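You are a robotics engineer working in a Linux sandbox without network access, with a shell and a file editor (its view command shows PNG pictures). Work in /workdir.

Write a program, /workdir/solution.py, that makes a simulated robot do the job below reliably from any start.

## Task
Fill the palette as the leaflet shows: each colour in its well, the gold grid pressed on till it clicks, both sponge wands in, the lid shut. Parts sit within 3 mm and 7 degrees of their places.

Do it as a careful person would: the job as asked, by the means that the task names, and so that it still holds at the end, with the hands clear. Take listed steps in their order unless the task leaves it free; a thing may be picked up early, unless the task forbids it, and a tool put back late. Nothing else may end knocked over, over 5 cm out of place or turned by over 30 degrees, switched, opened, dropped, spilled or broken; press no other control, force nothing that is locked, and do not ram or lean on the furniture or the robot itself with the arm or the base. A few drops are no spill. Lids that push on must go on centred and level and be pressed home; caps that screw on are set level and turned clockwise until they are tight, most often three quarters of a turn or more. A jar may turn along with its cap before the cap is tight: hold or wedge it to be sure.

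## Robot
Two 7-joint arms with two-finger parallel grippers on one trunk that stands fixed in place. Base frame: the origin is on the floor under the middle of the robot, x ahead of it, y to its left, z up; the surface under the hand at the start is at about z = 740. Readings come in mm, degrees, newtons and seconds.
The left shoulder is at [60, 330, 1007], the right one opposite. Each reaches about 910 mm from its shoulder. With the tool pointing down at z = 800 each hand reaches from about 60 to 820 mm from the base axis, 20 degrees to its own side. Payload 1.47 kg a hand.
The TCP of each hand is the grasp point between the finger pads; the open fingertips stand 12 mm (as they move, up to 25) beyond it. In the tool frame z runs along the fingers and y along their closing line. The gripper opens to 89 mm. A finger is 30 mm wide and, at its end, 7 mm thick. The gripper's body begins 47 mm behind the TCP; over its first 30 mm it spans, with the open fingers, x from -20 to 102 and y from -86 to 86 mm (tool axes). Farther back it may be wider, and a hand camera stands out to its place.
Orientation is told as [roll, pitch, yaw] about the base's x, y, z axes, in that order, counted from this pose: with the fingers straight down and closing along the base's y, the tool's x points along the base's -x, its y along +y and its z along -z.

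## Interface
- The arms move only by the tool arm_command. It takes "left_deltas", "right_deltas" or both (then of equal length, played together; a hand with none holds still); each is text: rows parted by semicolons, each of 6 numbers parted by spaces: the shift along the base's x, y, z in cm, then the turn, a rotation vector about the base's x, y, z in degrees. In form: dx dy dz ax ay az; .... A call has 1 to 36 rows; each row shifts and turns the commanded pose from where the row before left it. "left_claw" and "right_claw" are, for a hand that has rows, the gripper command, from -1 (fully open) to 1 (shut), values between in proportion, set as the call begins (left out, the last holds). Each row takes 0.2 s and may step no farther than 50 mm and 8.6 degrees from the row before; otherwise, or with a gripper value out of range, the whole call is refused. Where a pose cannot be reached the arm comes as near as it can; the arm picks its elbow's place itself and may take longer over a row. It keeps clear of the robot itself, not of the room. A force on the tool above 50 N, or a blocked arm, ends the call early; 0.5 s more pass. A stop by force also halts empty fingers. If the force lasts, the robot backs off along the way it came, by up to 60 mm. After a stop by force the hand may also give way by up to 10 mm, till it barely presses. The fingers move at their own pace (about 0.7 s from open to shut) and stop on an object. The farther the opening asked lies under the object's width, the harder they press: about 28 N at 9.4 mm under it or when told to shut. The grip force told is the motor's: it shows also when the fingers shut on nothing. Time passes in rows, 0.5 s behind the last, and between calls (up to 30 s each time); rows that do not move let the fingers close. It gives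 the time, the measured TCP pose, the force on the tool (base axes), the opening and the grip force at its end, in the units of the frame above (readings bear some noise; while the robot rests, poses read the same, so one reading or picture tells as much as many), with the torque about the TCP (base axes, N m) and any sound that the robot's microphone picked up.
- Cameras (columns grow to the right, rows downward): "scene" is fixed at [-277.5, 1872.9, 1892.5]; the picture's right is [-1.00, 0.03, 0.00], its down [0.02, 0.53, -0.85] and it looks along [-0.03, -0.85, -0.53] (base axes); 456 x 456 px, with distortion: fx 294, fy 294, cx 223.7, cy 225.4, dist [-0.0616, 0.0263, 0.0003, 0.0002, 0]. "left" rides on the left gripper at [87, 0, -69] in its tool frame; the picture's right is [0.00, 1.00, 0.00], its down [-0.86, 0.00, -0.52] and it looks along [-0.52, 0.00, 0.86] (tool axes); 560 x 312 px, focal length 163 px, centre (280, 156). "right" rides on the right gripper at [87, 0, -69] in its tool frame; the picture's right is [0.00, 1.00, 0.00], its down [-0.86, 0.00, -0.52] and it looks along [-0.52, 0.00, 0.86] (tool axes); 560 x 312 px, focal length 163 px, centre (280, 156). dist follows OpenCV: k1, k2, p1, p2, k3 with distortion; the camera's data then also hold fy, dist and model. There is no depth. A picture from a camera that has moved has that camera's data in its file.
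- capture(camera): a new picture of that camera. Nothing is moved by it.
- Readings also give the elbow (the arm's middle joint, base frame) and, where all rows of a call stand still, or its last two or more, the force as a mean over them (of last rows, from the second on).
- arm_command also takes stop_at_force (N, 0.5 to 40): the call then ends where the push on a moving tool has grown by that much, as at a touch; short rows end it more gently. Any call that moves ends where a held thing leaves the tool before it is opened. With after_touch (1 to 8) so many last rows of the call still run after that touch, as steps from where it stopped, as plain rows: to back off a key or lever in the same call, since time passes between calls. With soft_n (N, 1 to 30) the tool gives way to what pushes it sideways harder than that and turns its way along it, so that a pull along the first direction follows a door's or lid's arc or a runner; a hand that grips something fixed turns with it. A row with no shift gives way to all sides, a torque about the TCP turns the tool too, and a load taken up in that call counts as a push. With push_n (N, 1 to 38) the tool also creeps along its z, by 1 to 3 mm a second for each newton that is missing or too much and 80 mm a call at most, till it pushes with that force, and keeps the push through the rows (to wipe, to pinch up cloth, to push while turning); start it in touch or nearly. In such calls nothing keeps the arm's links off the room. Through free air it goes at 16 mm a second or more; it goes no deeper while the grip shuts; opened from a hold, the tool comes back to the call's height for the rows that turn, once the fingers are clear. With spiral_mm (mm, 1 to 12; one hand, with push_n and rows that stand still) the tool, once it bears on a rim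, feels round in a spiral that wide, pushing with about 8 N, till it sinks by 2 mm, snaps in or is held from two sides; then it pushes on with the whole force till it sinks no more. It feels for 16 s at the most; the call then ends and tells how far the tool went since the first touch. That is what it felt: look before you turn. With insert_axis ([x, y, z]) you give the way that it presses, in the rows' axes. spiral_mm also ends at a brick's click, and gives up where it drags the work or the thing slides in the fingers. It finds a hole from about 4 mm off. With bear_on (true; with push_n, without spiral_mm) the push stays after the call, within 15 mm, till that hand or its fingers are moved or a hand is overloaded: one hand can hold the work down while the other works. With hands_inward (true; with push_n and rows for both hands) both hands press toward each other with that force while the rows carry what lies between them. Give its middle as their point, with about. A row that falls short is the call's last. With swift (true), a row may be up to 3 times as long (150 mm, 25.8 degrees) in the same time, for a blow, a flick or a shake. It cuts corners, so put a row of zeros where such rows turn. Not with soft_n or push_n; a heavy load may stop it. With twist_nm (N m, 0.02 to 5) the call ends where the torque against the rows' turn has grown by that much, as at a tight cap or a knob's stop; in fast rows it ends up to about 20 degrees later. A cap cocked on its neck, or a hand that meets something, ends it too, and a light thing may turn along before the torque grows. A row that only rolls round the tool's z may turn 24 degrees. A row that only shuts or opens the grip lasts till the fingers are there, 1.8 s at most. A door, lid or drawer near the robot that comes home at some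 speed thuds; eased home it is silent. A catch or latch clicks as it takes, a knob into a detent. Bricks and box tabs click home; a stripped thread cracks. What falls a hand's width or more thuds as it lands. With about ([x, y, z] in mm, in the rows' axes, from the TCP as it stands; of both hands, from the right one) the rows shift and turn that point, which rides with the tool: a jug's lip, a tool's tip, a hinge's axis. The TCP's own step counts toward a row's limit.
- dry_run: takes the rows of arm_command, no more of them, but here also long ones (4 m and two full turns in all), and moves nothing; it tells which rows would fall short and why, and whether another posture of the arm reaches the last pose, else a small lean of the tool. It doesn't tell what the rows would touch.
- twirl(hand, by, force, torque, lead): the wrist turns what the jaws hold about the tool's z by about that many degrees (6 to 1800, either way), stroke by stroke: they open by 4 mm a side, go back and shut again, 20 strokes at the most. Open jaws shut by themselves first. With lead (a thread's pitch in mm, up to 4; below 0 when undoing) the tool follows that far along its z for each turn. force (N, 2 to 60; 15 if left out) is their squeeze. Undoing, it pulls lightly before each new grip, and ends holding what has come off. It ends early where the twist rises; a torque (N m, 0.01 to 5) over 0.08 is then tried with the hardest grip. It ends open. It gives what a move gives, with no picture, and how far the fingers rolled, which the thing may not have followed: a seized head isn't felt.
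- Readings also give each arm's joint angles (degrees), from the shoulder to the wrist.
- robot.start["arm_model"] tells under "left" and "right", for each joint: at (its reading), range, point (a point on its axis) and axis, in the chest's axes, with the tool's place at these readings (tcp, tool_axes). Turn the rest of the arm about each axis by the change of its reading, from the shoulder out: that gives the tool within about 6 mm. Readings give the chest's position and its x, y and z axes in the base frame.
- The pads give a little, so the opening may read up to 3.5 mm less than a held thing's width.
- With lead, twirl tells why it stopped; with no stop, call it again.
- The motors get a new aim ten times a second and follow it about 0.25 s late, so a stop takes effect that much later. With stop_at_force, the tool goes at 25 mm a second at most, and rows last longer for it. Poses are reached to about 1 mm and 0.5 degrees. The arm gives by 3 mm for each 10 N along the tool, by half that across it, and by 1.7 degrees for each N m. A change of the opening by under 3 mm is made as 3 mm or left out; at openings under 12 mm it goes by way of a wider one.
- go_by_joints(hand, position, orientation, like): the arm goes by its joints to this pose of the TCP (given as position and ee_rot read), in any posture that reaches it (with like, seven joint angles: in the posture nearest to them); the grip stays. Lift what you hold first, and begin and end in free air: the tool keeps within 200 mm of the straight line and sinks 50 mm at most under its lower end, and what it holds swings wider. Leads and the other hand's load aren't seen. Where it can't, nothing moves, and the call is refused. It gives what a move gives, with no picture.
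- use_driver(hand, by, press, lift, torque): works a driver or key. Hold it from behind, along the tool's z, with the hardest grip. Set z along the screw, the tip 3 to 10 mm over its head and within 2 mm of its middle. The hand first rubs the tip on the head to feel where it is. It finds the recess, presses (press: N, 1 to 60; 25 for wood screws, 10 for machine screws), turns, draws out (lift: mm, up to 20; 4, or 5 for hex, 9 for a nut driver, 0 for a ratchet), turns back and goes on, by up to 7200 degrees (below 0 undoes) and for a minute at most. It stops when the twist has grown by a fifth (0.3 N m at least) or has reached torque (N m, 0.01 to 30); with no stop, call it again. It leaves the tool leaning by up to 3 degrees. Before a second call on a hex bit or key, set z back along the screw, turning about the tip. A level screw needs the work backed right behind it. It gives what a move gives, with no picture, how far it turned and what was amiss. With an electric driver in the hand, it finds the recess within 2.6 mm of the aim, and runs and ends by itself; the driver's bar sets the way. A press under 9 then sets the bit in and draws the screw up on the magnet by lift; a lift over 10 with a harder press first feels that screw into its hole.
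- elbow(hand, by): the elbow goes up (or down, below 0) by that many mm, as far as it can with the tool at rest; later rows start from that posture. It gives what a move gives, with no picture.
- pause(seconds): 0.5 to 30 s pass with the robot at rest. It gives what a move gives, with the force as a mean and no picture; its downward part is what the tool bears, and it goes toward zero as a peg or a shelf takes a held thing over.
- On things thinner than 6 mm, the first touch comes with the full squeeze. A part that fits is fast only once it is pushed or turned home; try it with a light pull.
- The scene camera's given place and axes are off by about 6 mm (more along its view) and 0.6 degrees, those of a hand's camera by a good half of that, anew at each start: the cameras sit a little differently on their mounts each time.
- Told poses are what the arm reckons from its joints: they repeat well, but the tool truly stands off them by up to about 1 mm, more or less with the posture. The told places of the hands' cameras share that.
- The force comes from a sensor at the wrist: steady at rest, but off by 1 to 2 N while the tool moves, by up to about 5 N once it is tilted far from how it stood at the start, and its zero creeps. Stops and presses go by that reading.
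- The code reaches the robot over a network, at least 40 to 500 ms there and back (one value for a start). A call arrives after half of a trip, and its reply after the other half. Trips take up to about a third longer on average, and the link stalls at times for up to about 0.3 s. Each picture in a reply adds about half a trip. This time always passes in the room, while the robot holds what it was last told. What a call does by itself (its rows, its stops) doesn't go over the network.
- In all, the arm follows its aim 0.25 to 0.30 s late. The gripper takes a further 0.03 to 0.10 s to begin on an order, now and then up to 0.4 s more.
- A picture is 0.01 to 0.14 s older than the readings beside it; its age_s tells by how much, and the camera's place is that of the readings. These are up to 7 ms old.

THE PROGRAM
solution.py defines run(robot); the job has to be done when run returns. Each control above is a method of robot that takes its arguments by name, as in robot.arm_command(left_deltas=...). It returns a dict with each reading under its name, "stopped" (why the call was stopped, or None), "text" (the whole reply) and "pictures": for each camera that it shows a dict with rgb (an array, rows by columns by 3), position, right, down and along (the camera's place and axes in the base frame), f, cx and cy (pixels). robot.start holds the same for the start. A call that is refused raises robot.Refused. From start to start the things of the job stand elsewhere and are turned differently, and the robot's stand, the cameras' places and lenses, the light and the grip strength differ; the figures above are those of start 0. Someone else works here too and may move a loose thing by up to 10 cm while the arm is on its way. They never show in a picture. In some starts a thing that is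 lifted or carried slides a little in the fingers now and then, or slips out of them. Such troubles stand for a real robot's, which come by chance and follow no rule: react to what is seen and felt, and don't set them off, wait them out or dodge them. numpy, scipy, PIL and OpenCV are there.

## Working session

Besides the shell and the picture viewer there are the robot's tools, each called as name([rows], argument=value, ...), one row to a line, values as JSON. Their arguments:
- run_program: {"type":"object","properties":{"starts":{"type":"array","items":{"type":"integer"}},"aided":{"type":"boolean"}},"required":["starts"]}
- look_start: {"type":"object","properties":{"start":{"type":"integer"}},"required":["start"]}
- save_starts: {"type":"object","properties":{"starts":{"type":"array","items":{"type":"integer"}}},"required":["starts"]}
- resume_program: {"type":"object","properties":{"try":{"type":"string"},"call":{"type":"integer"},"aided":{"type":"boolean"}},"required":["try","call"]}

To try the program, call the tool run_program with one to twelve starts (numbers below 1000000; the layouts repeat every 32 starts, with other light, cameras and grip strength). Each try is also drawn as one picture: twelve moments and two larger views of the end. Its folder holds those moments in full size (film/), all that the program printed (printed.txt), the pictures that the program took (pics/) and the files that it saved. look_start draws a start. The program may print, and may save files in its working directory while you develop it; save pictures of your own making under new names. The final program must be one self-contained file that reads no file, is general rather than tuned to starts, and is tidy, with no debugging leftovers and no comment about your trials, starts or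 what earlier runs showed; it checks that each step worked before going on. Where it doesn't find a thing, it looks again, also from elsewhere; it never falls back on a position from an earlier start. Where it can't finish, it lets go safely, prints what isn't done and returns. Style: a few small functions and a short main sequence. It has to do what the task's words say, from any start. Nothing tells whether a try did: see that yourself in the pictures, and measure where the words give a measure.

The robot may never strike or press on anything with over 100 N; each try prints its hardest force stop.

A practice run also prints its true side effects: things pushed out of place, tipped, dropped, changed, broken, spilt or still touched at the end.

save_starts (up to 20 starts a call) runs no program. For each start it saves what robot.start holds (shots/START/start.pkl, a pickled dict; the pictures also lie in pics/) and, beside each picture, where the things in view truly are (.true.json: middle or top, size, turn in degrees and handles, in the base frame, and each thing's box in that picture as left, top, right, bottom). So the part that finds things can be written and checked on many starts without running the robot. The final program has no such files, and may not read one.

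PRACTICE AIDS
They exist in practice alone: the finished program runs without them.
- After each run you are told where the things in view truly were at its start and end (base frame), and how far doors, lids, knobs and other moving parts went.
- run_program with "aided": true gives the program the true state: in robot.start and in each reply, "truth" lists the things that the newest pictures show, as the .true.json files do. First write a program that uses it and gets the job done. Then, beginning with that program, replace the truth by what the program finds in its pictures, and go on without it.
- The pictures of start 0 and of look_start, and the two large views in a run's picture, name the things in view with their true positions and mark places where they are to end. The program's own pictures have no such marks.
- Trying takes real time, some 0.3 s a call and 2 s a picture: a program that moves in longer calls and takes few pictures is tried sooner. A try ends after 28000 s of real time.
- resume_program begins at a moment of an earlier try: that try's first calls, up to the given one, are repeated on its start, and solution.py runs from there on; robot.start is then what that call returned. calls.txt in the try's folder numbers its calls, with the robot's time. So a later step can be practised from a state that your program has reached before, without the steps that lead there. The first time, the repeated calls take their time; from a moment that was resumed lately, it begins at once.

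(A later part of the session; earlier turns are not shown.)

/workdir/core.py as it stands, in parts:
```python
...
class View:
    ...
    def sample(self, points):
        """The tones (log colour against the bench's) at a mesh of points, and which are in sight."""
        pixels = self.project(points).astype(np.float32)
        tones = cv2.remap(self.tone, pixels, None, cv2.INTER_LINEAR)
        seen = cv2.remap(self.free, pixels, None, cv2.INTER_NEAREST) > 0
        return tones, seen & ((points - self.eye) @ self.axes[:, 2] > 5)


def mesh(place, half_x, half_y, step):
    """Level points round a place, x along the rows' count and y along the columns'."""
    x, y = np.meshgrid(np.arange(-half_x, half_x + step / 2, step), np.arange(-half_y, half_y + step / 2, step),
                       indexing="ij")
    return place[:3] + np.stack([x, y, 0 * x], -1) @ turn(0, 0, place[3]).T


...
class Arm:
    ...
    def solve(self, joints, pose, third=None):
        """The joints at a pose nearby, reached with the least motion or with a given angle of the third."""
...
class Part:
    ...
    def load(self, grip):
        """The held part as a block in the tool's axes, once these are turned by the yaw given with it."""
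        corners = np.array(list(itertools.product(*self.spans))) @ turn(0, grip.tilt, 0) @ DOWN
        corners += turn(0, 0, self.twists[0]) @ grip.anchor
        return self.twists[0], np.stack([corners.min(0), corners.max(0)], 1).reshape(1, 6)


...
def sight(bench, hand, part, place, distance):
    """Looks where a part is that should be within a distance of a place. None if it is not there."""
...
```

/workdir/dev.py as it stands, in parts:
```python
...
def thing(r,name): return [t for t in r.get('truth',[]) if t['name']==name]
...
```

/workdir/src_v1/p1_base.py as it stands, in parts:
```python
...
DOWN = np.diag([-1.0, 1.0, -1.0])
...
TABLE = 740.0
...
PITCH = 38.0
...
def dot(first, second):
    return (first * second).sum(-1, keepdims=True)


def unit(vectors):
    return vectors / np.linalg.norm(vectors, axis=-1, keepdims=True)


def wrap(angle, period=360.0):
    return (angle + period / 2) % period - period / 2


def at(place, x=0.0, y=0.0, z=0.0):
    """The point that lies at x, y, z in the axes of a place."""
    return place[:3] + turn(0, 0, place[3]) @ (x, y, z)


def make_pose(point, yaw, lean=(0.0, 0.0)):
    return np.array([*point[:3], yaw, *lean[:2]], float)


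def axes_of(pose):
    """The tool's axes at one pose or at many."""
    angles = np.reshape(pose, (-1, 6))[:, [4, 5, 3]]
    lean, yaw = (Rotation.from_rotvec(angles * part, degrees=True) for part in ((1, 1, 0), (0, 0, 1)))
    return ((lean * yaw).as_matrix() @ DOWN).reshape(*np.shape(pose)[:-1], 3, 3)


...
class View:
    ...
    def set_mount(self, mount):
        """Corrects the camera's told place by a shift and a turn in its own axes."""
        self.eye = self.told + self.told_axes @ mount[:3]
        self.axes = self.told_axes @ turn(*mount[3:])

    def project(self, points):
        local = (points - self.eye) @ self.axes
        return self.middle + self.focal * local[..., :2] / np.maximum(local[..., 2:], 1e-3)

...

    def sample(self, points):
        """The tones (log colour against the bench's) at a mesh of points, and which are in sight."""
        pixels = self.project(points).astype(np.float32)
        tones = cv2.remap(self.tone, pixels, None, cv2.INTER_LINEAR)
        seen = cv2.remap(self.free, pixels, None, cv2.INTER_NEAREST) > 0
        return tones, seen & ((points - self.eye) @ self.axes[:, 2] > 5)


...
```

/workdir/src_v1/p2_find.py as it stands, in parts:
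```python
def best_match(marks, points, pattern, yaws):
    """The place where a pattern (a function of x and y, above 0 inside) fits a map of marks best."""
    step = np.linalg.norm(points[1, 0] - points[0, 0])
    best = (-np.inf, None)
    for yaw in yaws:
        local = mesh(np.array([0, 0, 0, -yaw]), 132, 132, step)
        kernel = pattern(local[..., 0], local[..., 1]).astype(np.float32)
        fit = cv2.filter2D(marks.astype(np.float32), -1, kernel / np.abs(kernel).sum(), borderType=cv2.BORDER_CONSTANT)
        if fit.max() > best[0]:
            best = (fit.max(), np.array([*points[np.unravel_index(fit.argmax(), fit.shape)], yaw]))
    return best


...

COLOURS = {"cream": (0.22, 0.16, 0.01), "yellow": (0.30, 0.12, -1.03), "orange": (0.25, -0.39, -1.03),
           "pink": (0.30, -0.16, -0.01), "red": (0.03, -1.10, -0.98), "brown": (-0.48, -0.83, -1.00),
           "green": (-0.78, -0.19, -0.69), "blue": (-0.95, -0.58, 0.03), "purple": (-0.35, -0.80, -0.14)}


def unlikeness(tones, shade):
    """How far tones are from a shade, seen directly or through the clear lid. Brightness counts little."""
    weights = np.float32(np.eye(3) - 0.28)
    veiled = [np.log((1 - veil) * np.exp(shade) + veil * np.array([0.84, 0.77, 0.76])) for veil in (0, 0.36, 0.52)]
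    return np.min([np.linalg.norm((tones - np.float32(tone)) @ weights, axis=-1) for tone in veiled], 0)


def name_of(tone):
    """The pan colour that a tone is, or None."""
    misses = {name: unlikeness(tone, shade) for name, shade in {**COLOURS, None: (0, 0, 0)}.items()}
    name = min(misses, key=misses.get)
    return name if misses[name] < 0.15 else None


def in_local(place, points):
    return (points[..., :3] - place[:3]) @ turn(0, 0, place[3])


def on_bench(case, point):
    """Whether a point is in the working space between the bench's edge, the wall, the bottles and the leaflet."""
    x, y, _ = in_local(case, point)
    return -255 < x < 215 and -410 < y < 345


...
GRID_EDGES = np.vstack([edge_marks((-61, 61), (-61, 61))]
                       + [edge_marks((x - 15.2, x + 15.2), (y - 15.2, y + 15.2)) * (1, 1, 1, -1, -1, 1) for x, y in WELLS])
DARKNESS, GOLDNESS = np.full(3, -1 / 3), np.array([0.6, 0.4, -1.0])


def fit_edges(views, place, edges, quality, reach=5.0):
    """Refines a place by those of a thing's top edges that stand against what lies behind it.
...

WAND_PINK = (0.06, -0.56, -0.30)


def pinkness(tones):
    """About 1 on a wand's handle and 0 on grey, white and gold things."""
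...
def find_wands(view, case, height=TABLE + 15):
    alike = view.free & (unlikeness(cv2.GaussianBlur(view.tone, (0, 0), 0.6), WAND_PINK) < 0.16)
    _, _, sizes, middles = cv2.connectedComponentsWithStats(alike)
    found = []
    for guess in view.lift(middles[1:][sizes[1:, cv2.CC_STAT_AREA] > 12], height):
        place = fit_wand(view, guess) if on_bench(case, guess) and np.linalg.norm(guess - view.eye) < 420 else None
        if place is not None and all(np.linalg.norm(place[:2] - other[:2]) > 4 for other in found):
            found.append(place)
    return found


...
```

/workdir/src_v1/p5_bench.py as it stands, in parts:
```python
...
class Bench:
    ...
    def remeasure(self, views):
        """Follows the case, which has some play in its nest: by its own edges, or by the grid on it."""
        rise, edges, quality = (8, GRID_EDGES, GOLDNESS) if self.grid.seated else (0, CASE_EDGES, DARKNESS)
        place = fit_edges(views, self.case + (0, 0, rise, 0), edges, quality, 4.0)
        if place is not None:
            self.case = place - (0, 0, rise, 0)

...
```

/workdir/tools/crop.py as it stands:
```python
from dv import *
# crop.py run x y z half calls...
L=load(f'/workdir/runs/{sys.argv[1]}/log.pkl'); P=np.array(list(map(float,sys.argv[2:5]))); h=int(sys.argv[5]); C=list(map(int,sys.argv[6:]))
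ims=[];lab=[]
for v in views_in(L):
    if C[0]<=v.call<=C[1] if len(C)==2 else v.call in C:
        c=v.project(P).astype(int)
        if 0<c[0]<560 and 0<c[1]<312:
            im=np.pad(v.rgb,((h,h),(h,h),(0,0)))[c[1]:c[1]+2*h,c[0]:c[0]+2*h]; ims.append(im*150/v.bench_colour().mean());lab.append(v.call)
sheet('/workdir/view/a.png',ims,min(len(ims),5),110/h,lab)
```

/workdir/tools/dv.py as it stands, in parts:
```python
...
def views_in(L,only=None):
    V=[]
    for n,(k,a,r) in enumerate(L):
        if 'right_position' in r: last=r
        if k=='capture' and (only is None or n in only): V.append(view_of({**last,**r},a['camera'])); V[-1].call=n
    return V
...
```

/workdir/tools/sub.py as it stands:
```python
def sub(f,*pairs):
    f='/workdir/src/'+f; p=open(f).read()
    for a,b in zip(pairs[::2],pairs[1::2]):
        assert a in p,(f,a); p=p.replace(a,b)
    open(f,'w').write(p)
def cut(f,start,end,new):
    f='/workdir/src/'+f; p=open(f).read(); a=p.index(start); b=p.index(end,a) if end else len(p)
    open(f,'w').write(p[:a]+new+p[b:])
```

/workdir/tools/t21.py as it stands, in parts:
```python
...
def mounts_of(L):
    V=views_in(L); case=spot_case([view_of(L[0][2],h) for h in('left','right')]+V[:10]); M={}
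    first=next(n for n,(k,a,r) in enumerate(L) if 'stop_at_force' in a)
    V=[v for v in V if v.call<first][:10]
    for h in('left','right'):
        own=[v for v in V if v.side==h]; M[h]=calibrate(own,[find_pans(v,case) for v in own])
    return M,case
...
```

```bash
cd /workdir && python tools/t26.py && cp view/a.png view/b.png && python tools/crop.py 020_start2 619 -178 748 30 181 205
```

```text
[{'name': 'purple colour pan', 'centre': [619.0, -178.0, 744.0], 'size': [28.0, 28.0, 8.0], 'yaw': -178.0, 'tilt': 180, 'foot_top_z': [740.0, 748.0]}] [(180, [595.2, -133.8, 809.2])]
020_start2 748 [ 619. -177.  748.] 0 0.467 -0.06
020_start2 748 [678. -28. 748.] 0 0.405 -0.05
020_start2 748 [ 675. -267.  748.] 48 0.181 -0.1
020_start2 748 [ 644. -250.  748.] 12 0.151 -0.26
020_start2 756 [674. -29. 756.] 84 0.494 -0.05
020_start2 756 [ 616. -176.  756.] 6 0.22 -0.06
020_start2 756 [ 671. -254.  756.] 54 0.18 -0.02
020_start2 756 [ 640. -244.  756.] 0 0.156 -0.3
[{'name': 'yellow colour pan', 'centre': [560.0, -331.0, 744.0], 'size': [28.0, 28.0, 8.0], 'yaw': 134.0, 'tilt': 180, 'foot_top_z': [740.0, 748.0]}] [(49, [542.0, -347.2, 803.5])]
020_start22 748 [ 559. -331.  748.] 42 0.393 -0.09
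020_start22 748 [ 660. -214.  748.] 48 0.223 -0.25
020_start22 748 [ 625. -182.  748.] 24 0.094 -0.12
020_start22 748 [ 618. -363.  748.] 66 0.044 -0.15
020_start22 756 [ 659. -211.  756.] 42 0.121 -0.3
020_start22 756 [ 557. -327.  756.] 36 0.112 -0.09
020_start22 756 [ 636. -216.  756.] 66 0.089 -0.3
020_start22 756 [ 660. -181.  756.] 42 0.083 -0.32
```

View /workdir/view/a.png

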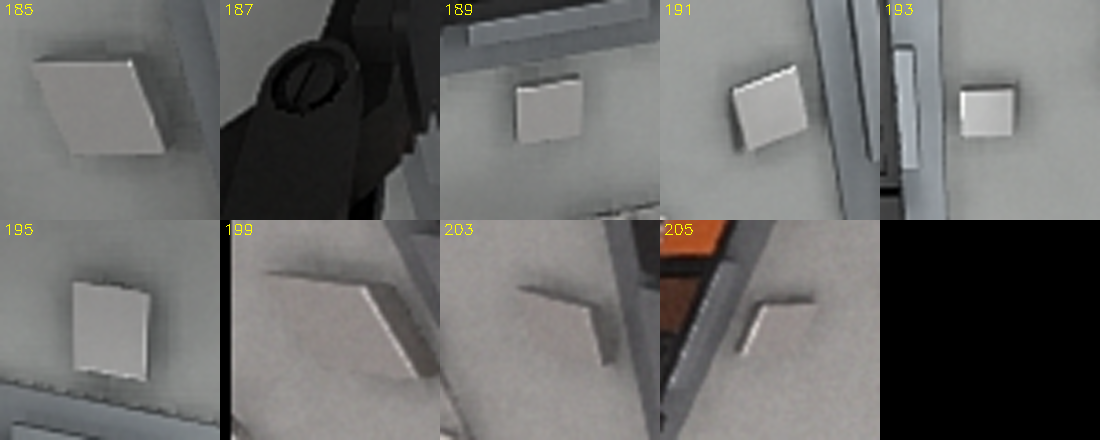

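View /workdir/view/b.png

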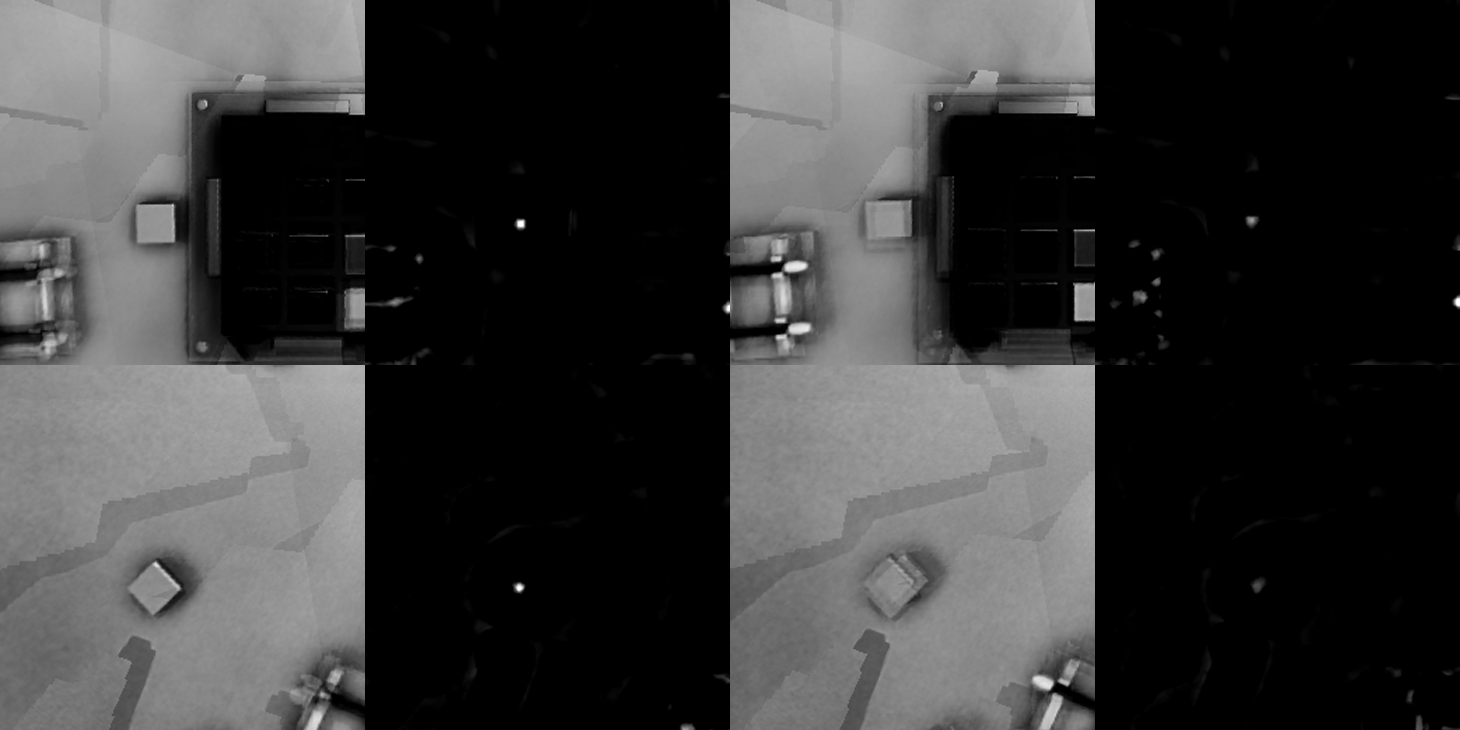

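```bash
cd /workdir && python - <<'E'
import sys; sys.path[:0]=['tools']
from sub import *
# ---------- p2
cut('p2_find.py','def best_match','COLOURS = ','''def merged(views, points, quality):
    """A map of some quality of the tones at a mesh of points, from all views. The nearest counts most."""
    total, count = 0, 1e-9
    for view in views:
        tones, seen = view.sample(points)
        weight = seen * (100 / np.linalg.norm(points - view.eye, axis=-1)) ** 4
        total, count = total + weight * quality(tones), count + weight
    return np.float32(total / count)


def best_match(marks, points, pattern, yaws, reach=132, allowed=True):
    """How well, and at which place, a pattern fits a map of marks best.

    The pattern is a function of x and y. It gives masks, each above 0 where the marks should be high.
    """
    step = np.linalg.norm(points[1, 0] - points[0, 0])
    best = (-np.inf, None)
    for yaw in yaws:
        local = mesh(np.array([0, 0, 0, -yaw]), reach, reach, step)
        fits = [cv2.filter2D(marks, -1, np.float32(mask / np.abs(mask).sum()), borderType=cv2.BORDER_CONSTANT)
                for mask in pattern(local[..., 0], local[..., 1])]
        fit = allowed * (np.min(fits, 0) + np.mean(fits, 0)) / 2
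        if fit.max() > best[0]:
            best = (fit.max(), np.array([*points[np.unravel_index(fit.argmax(), fit.shape)], yaw]))
    return best


def case_pattern(x, y):
    outside = np.maximum(np.abs(x + 16.5) - 77.5, np.abs(y) - 61)
    return [(outside < 0) - 1.0 * ((outside > 6) & (outside < 34))]


def spot_case(views):
    """Roughly where the black case's middle well is, or None."""
    points = mesh(np.array([540, 0, CASE_TOP, 0]), 360, 480, 3)
    dark = merged(views, points, lambda tones: np.where(tones.mean(-1) < -0.65, 1, -1))
    fit, place = best_match(dark, points, case_pattern, range(-20, 21, 4))
    return place if fit > 0.6 else None


''')
sub('p2_find.py','''"purple": (-0.35, -0.80, -0.14)}
''','''"purple": (-0.35, -0.80, -0.14)}
SHADES = {**COLOURS, "bench": (0, 0, 0), "black": (-1.1, -1.12, -1.11), "gold": (0.1, -0.13, -0.76),
          "handle": (0.06, -0.56, -0.30)}
''','''def name_of(tone):''','''def likeness(tones, name):
    """From -1 to 1: how much nearer tones are to one shade than to any other."""
    own = unlikeness(tones, SHADES[name])
    other = np.min([unlikeness(tones, shade) for key, shade in SHADES.items() if key != name], 0)
    return (other - own) / (other + own)


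def greyness(tones):
    """High on light grey things like a pan's back, low on dark and coloured ones."""
    return np.clip(tones.mean(-1) - np.ptp(tones, axis=-1), -0.5, 0.25)


def name_of(tone):''',
'''    x, y, _ = in_local(case, point)
    return -255 < x < 215 and -410 < y < 345''','''    x, y, _ = np.moveaxis(in_local(case, point), -1, 0)
    return (x > -255) & (x < 215) & (y > -410) & (y < 345)''',
'WAND_PINK = (0.06, -0.56, -0.30)\n\n\n','','WAND_PINK)','SHADES["handle"])')
E
sed -n '/^def fit_edges/,/^def pinkness/p' src/p2_find.py | head -5; grep -n "WAND_PINK" src/*.py
```

```text
def fit_edges(views, place, edges, quality, reach=5.0):
    """Refines a place by those of a thing's top edges that stand against what lies behind it.

    The quality weighs red, green and blue so that it is higher on the thing. Gives None if the edges don't fit.
    """
```

```bash
cd /workdir && python - <<'E'
import sys; sys.path[:0]=['tools']
from sub import *
sub('p1_base.py','''    def sample(self, points):
        """The tones (log colour against the bench's) at a mesh of points, and which are in sight."""
        pixels = self.project(points).astype(np.float32)
        tones = cv2.remap(self.tone, pixels, None, cv2.INTER_LINEAR)
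        seen = cv2.remap(self.free, pixels, None, cv2.INTER_NEAREST) > 0
        return tones, seen''','''    def sample(self, points, marks=None):
        """The tones (log colour against the bench's) or other marks at a mesh of points, and which are in sight."""
        pixels = self.project(points).astype(np.float32)
        values = cv2.remap(self.tone if marks is None else np.float32(marks), pixels, None, cv2.INTER_LINEAR)
        seen = cv2.remap(self.free, pixels, None, cv2.INTER_NEAREST) > 0
        return values, seen''')
cut('p2_find.py','def merged','def best_match','''def merged(views, marks, points):
    """One map of the marks of several views, at a mesh of points. The nearest view counts most."""
    total, count = 0, 1e-9
    for view, own in zip(views, marks):
        values, seen = view.sample(points, own)
        weight = seen * (100 / np.linalg.norm(points - view.eye, axis=-1)) ** 4
        total, count = total + weight * values, count + weight
    return np.float32(total / count)


''')
sub('p2_find.py',"merged(views, points, lambda tones: np.where(tones.mean(-1) < -0.65, 1, -1))","merged(views, [np.sign(view.tone @ DARKNESS - 0.65) for view in views], points)",
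"DARKNESS, GOLDNESS = np.full(3, -1 / 3), np.array([0.6, 0.4, -1.0])\n","",
"def merged(","DARKNESS, GOLDNESS = np.full(3, -1 / 3), np.array([0.6, 0.4, -1.0])\n\n\ndef merged(")
cut('p2_find.py','def fit_edges','def pinkness','''def edge_shifts(view, pose, edges, quality, span):
    """How far out a view shows each edge mark of a thing at a pose, and how that changes with the pose."""
    axes, offsets = axes_of(pose) @ DOWN, np.arange(-span, span + 0.1, 0.25)
    arms, normals = edges[:, :3] @ axes.T, edges[:, 3:] @ axes.T
    rays = pose[:3] + arms - view.eye
    tones, seen = view.sample(pose[:3] + arms[:, None] + normals[:, None] * offsets[:, None])
    fall = -gaussian_filter1d(np.exp(tones) @ quality, 2, axis=1, order=1, mode="nearest")
    peak = np.maximum(fall - 0.6 * fall.max(1, keepdims=True), 1e-9)
    shifts = np.where(fall.max(1) > 0.006, peak @ offsets / peak.sum(1), 50)
    pulls = normals - axes[:, 2] * dot(normals, rays) / dot(axes[:, 2], rays)
    usable = seen.all(1) & (dot(normals, rays)[:, 0] > 0)
    return shifts[usable], np.c_[pulls, np.radians(np.cross(arms, pulls))[:, [2, 0, 1]]][usable]


def fit_edges(views, place, edges, quality, level=True):
    """Refines a place by those of a thing's top edges that stand against what lies behind it, or gives None.

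    The quality weighs red, green and blue so that it is higher on the thing. For a thing that need not be level,
    the height is fitted too and the lean is added to the place.
    """
    pose, free = make_pose(place, place[3]), [0, 1, 3] if level else list(range(6))
    for span in (5.0, 5.0, 2.5) if level else (8.0, 6.0, 5.0, 4.0, 2.5):
        shifts, rates = map(np.concatenate, zip(*(edge_shifts(view, pose, edges, quality, span) for view in views)))
        rates, change = rates[:, free], np.zeros(len(free))
        for scale in (4, 2, 1, 0.6, 0.6):
            weighted = rates.T / (1 + ((shifts - rates @ change) / scale) ** 2)
            change = np.linalg.solve(weighted @ rates + 0.01 * np.eye(len(free)), weighted @ shifts)
        pose[free] += change
    agreed = np.abs(shifts - rates @ change) < 1.2
    firm = np.linalg.eigvalsh(rates[agreed].T @ rates[agreed])[0] > 2.5
    return pose[:free[-1] + 1] if firm and agreed.mean() > 0.55 else None


def grid_pattern(x, y):
    outside = np.maximum(np.abs(x), np.abs(y)) - 61
    hole = np.maximum(np.abs(wrap(x, PITCH)), np.abs(wrap(y, PITCH)))
    return [(outside < 0) * ((hole > 15) - 1.0 * (hole < 10)) - 0.5 * ((outside > 8) & (outside < 16))]


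def find_grid(views, case, height=TABLE + 8):
    """The place of the gold grid if it lies level, or None."""
    points = mesh(np.array([*at(case, -20, -30)[:2], height - 3, 0]), 270, 400, 2.5)
    gold = merged(views, [np.sign(view.tone @ GOLDNESS - 0.3) for view in views], points)
    fit, place = best_match(gold, points, grid_pattern, range(0, 90, 4))
    if fit < 0.5:
        return None
    place[2] = height
    return fit_edges(sorted(views, key=lambda view: np.linalg.norm(view.eye - place[:3]))[:3], place, GRID_EDGES, GOLDNESS)


def oblong_pattern(half_x, half_y):
    """A pattern with one mask for each side of a rectangle: a band inside it against a band outside."""
    def pattern(x, y):
        sides = ((x, y, half_x, half_y), (-x, y, half_x, half_y), (y, x, half_y, half_x), (-y, x, half_y, half_x))
        for out, run, half, span in sides:
            inner, outer = ((np.abs(run) < span - 1) & (out > low) & (out < high)
                            for low, high in ((max(half - 7.5, 1 - half), half - 1), (half + 0.5, half + 3.5)))
            yield inner / inner.sum() - outer / outer.sum()
    return pattern


def sweep(views, marks, near, vacant, pattern, reach, yaws, rise=2):
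    """How well and where round a point a pattern fits best, at whichever height the views agree on it."""
    meshes = (mesh(np.array([*near[:2], height, 0]), reach + 120, reach + 120, rise / 2)
              for height in np.arange(TABLE + 4, TABLE + 31, rise))
    return max((best_match(merged(views, marks, points), points, pattern, yaws, reach, vacant(points))
                for points in meshes), key=lambda match: match[0])


def find_upright(views, marks, near, vacant):
    """The place of a pan that stands or leans on its edge, by its coloured face, with x the way that faces."""
    points = mesh(np.array([*near[:2], TABLE + 16, 0]), 120, 120, 1)
    shown = np.array([cv2.blur(np.float32(merged([view], [own], points) > 0.3), (15, 15)) for view, own in zip(views, marks)])
    total = shown.mean(0) * vacant(points)
    index = np.unravel_index(total.argmax(), total.shape)
    facing = sum(area[index] * unit(view.eye - points[index]) for view, area in zip(views, shown))
    return total.max(), np.array([*points[index][:2], TABLE + 28, np.degrees(np.arctan2(facing[1], facing[0]))])


''')
sub('p5_bench.py',"edges, quality, 4.0)","edges, quality)")
E
cat > tools/t29.py <<'E'
from dv import *
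from t21 import mounts_of
import time
np.set_printoptions(precision=1,suppress=True,linewidth=200)
for run,a,b,P,c in(('020_start2',181,205,(595,-134),'purple'),('020_start22',50,76,(542,-347),'yellow'),('023_start116',235,250,(695,65),'green'),('023_start116',42,56,(695,65),'green')):
    L=load(f'/workdir/runs/{run}/log.pkl'); M,case=mounts_of(L)
    V=[v for v in views_in(L) if a<=v.call<=b][:10]
    for v in V: v.set_mount(M[v.side])
    vac=lambda p:on_bench(case,p)&(np.linalg.norm(p[...,:2]-at(case,38,38)[:2],axis=-1)>12)
    t=time.time(); m=[likeness(v.tone,c) for v in V]; print(run,len(V),time.time()-t)
    print(' up',sweep(V,m,P,vac,oblong_pattern(13.5,13.5),23,range(0,90,6)),time.time()-t)
    print(' down',sweep(V,[greyness(v.tone) for v in V],P,vac,oblong_pattern(14,14),23,range(0,90,6)),time.time()-t)
    print(' edge',find_upright(V,m,P,vac))
E
python tools/t29.py
```

```text
020_start2 10 1.9040255546569824
 up (np.float32(0.08666636), array([618., -49., 756.,  30.])) 8.517536401748657
 down (np.float32(0.11544865), array([ 619., -177.,  748.,    0.])) 14.970005512237549
 edge (np.float32(0.0), array([ 475., -254.,  768.,    0.]))
020_start22 10 1.6972413063049316
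 up (np.float32(0.036217533), array([ 665., -277.,  764.,   36.])) 8.238985300064087
 down (np.float32(0.10034422), array([ 559., -331.,  748.,   42.])) 14.412617921829224
 edge (np.float32(0.0), array([ 422., -467.,  768.,    0.]))
023_start116 7 1.3482248783111572
 up (np.float32(0.47577065), array([712.,  64., 754.,  24.])) 7.087395906448364
 down (np.float32(0.048107907), array([649.,  75., 744.,   0.])) 13.228425741195679
 edge (np.float32(0.63555557), array([ 714. ,   63. ,  768. , -135.7]))
023_start116 3 0.5556025505065918
 up (np.float32(0.15757303), array([637., 112., 768.,  84.])) 6.33847188949585
 down (np.float32(0.0884183), array([689., 112., 744.,   0.])) 11.355093717575073
 edge (np.float32(0.01925926), array([ 701. ,   40. ,  768. , -150.3]))
```

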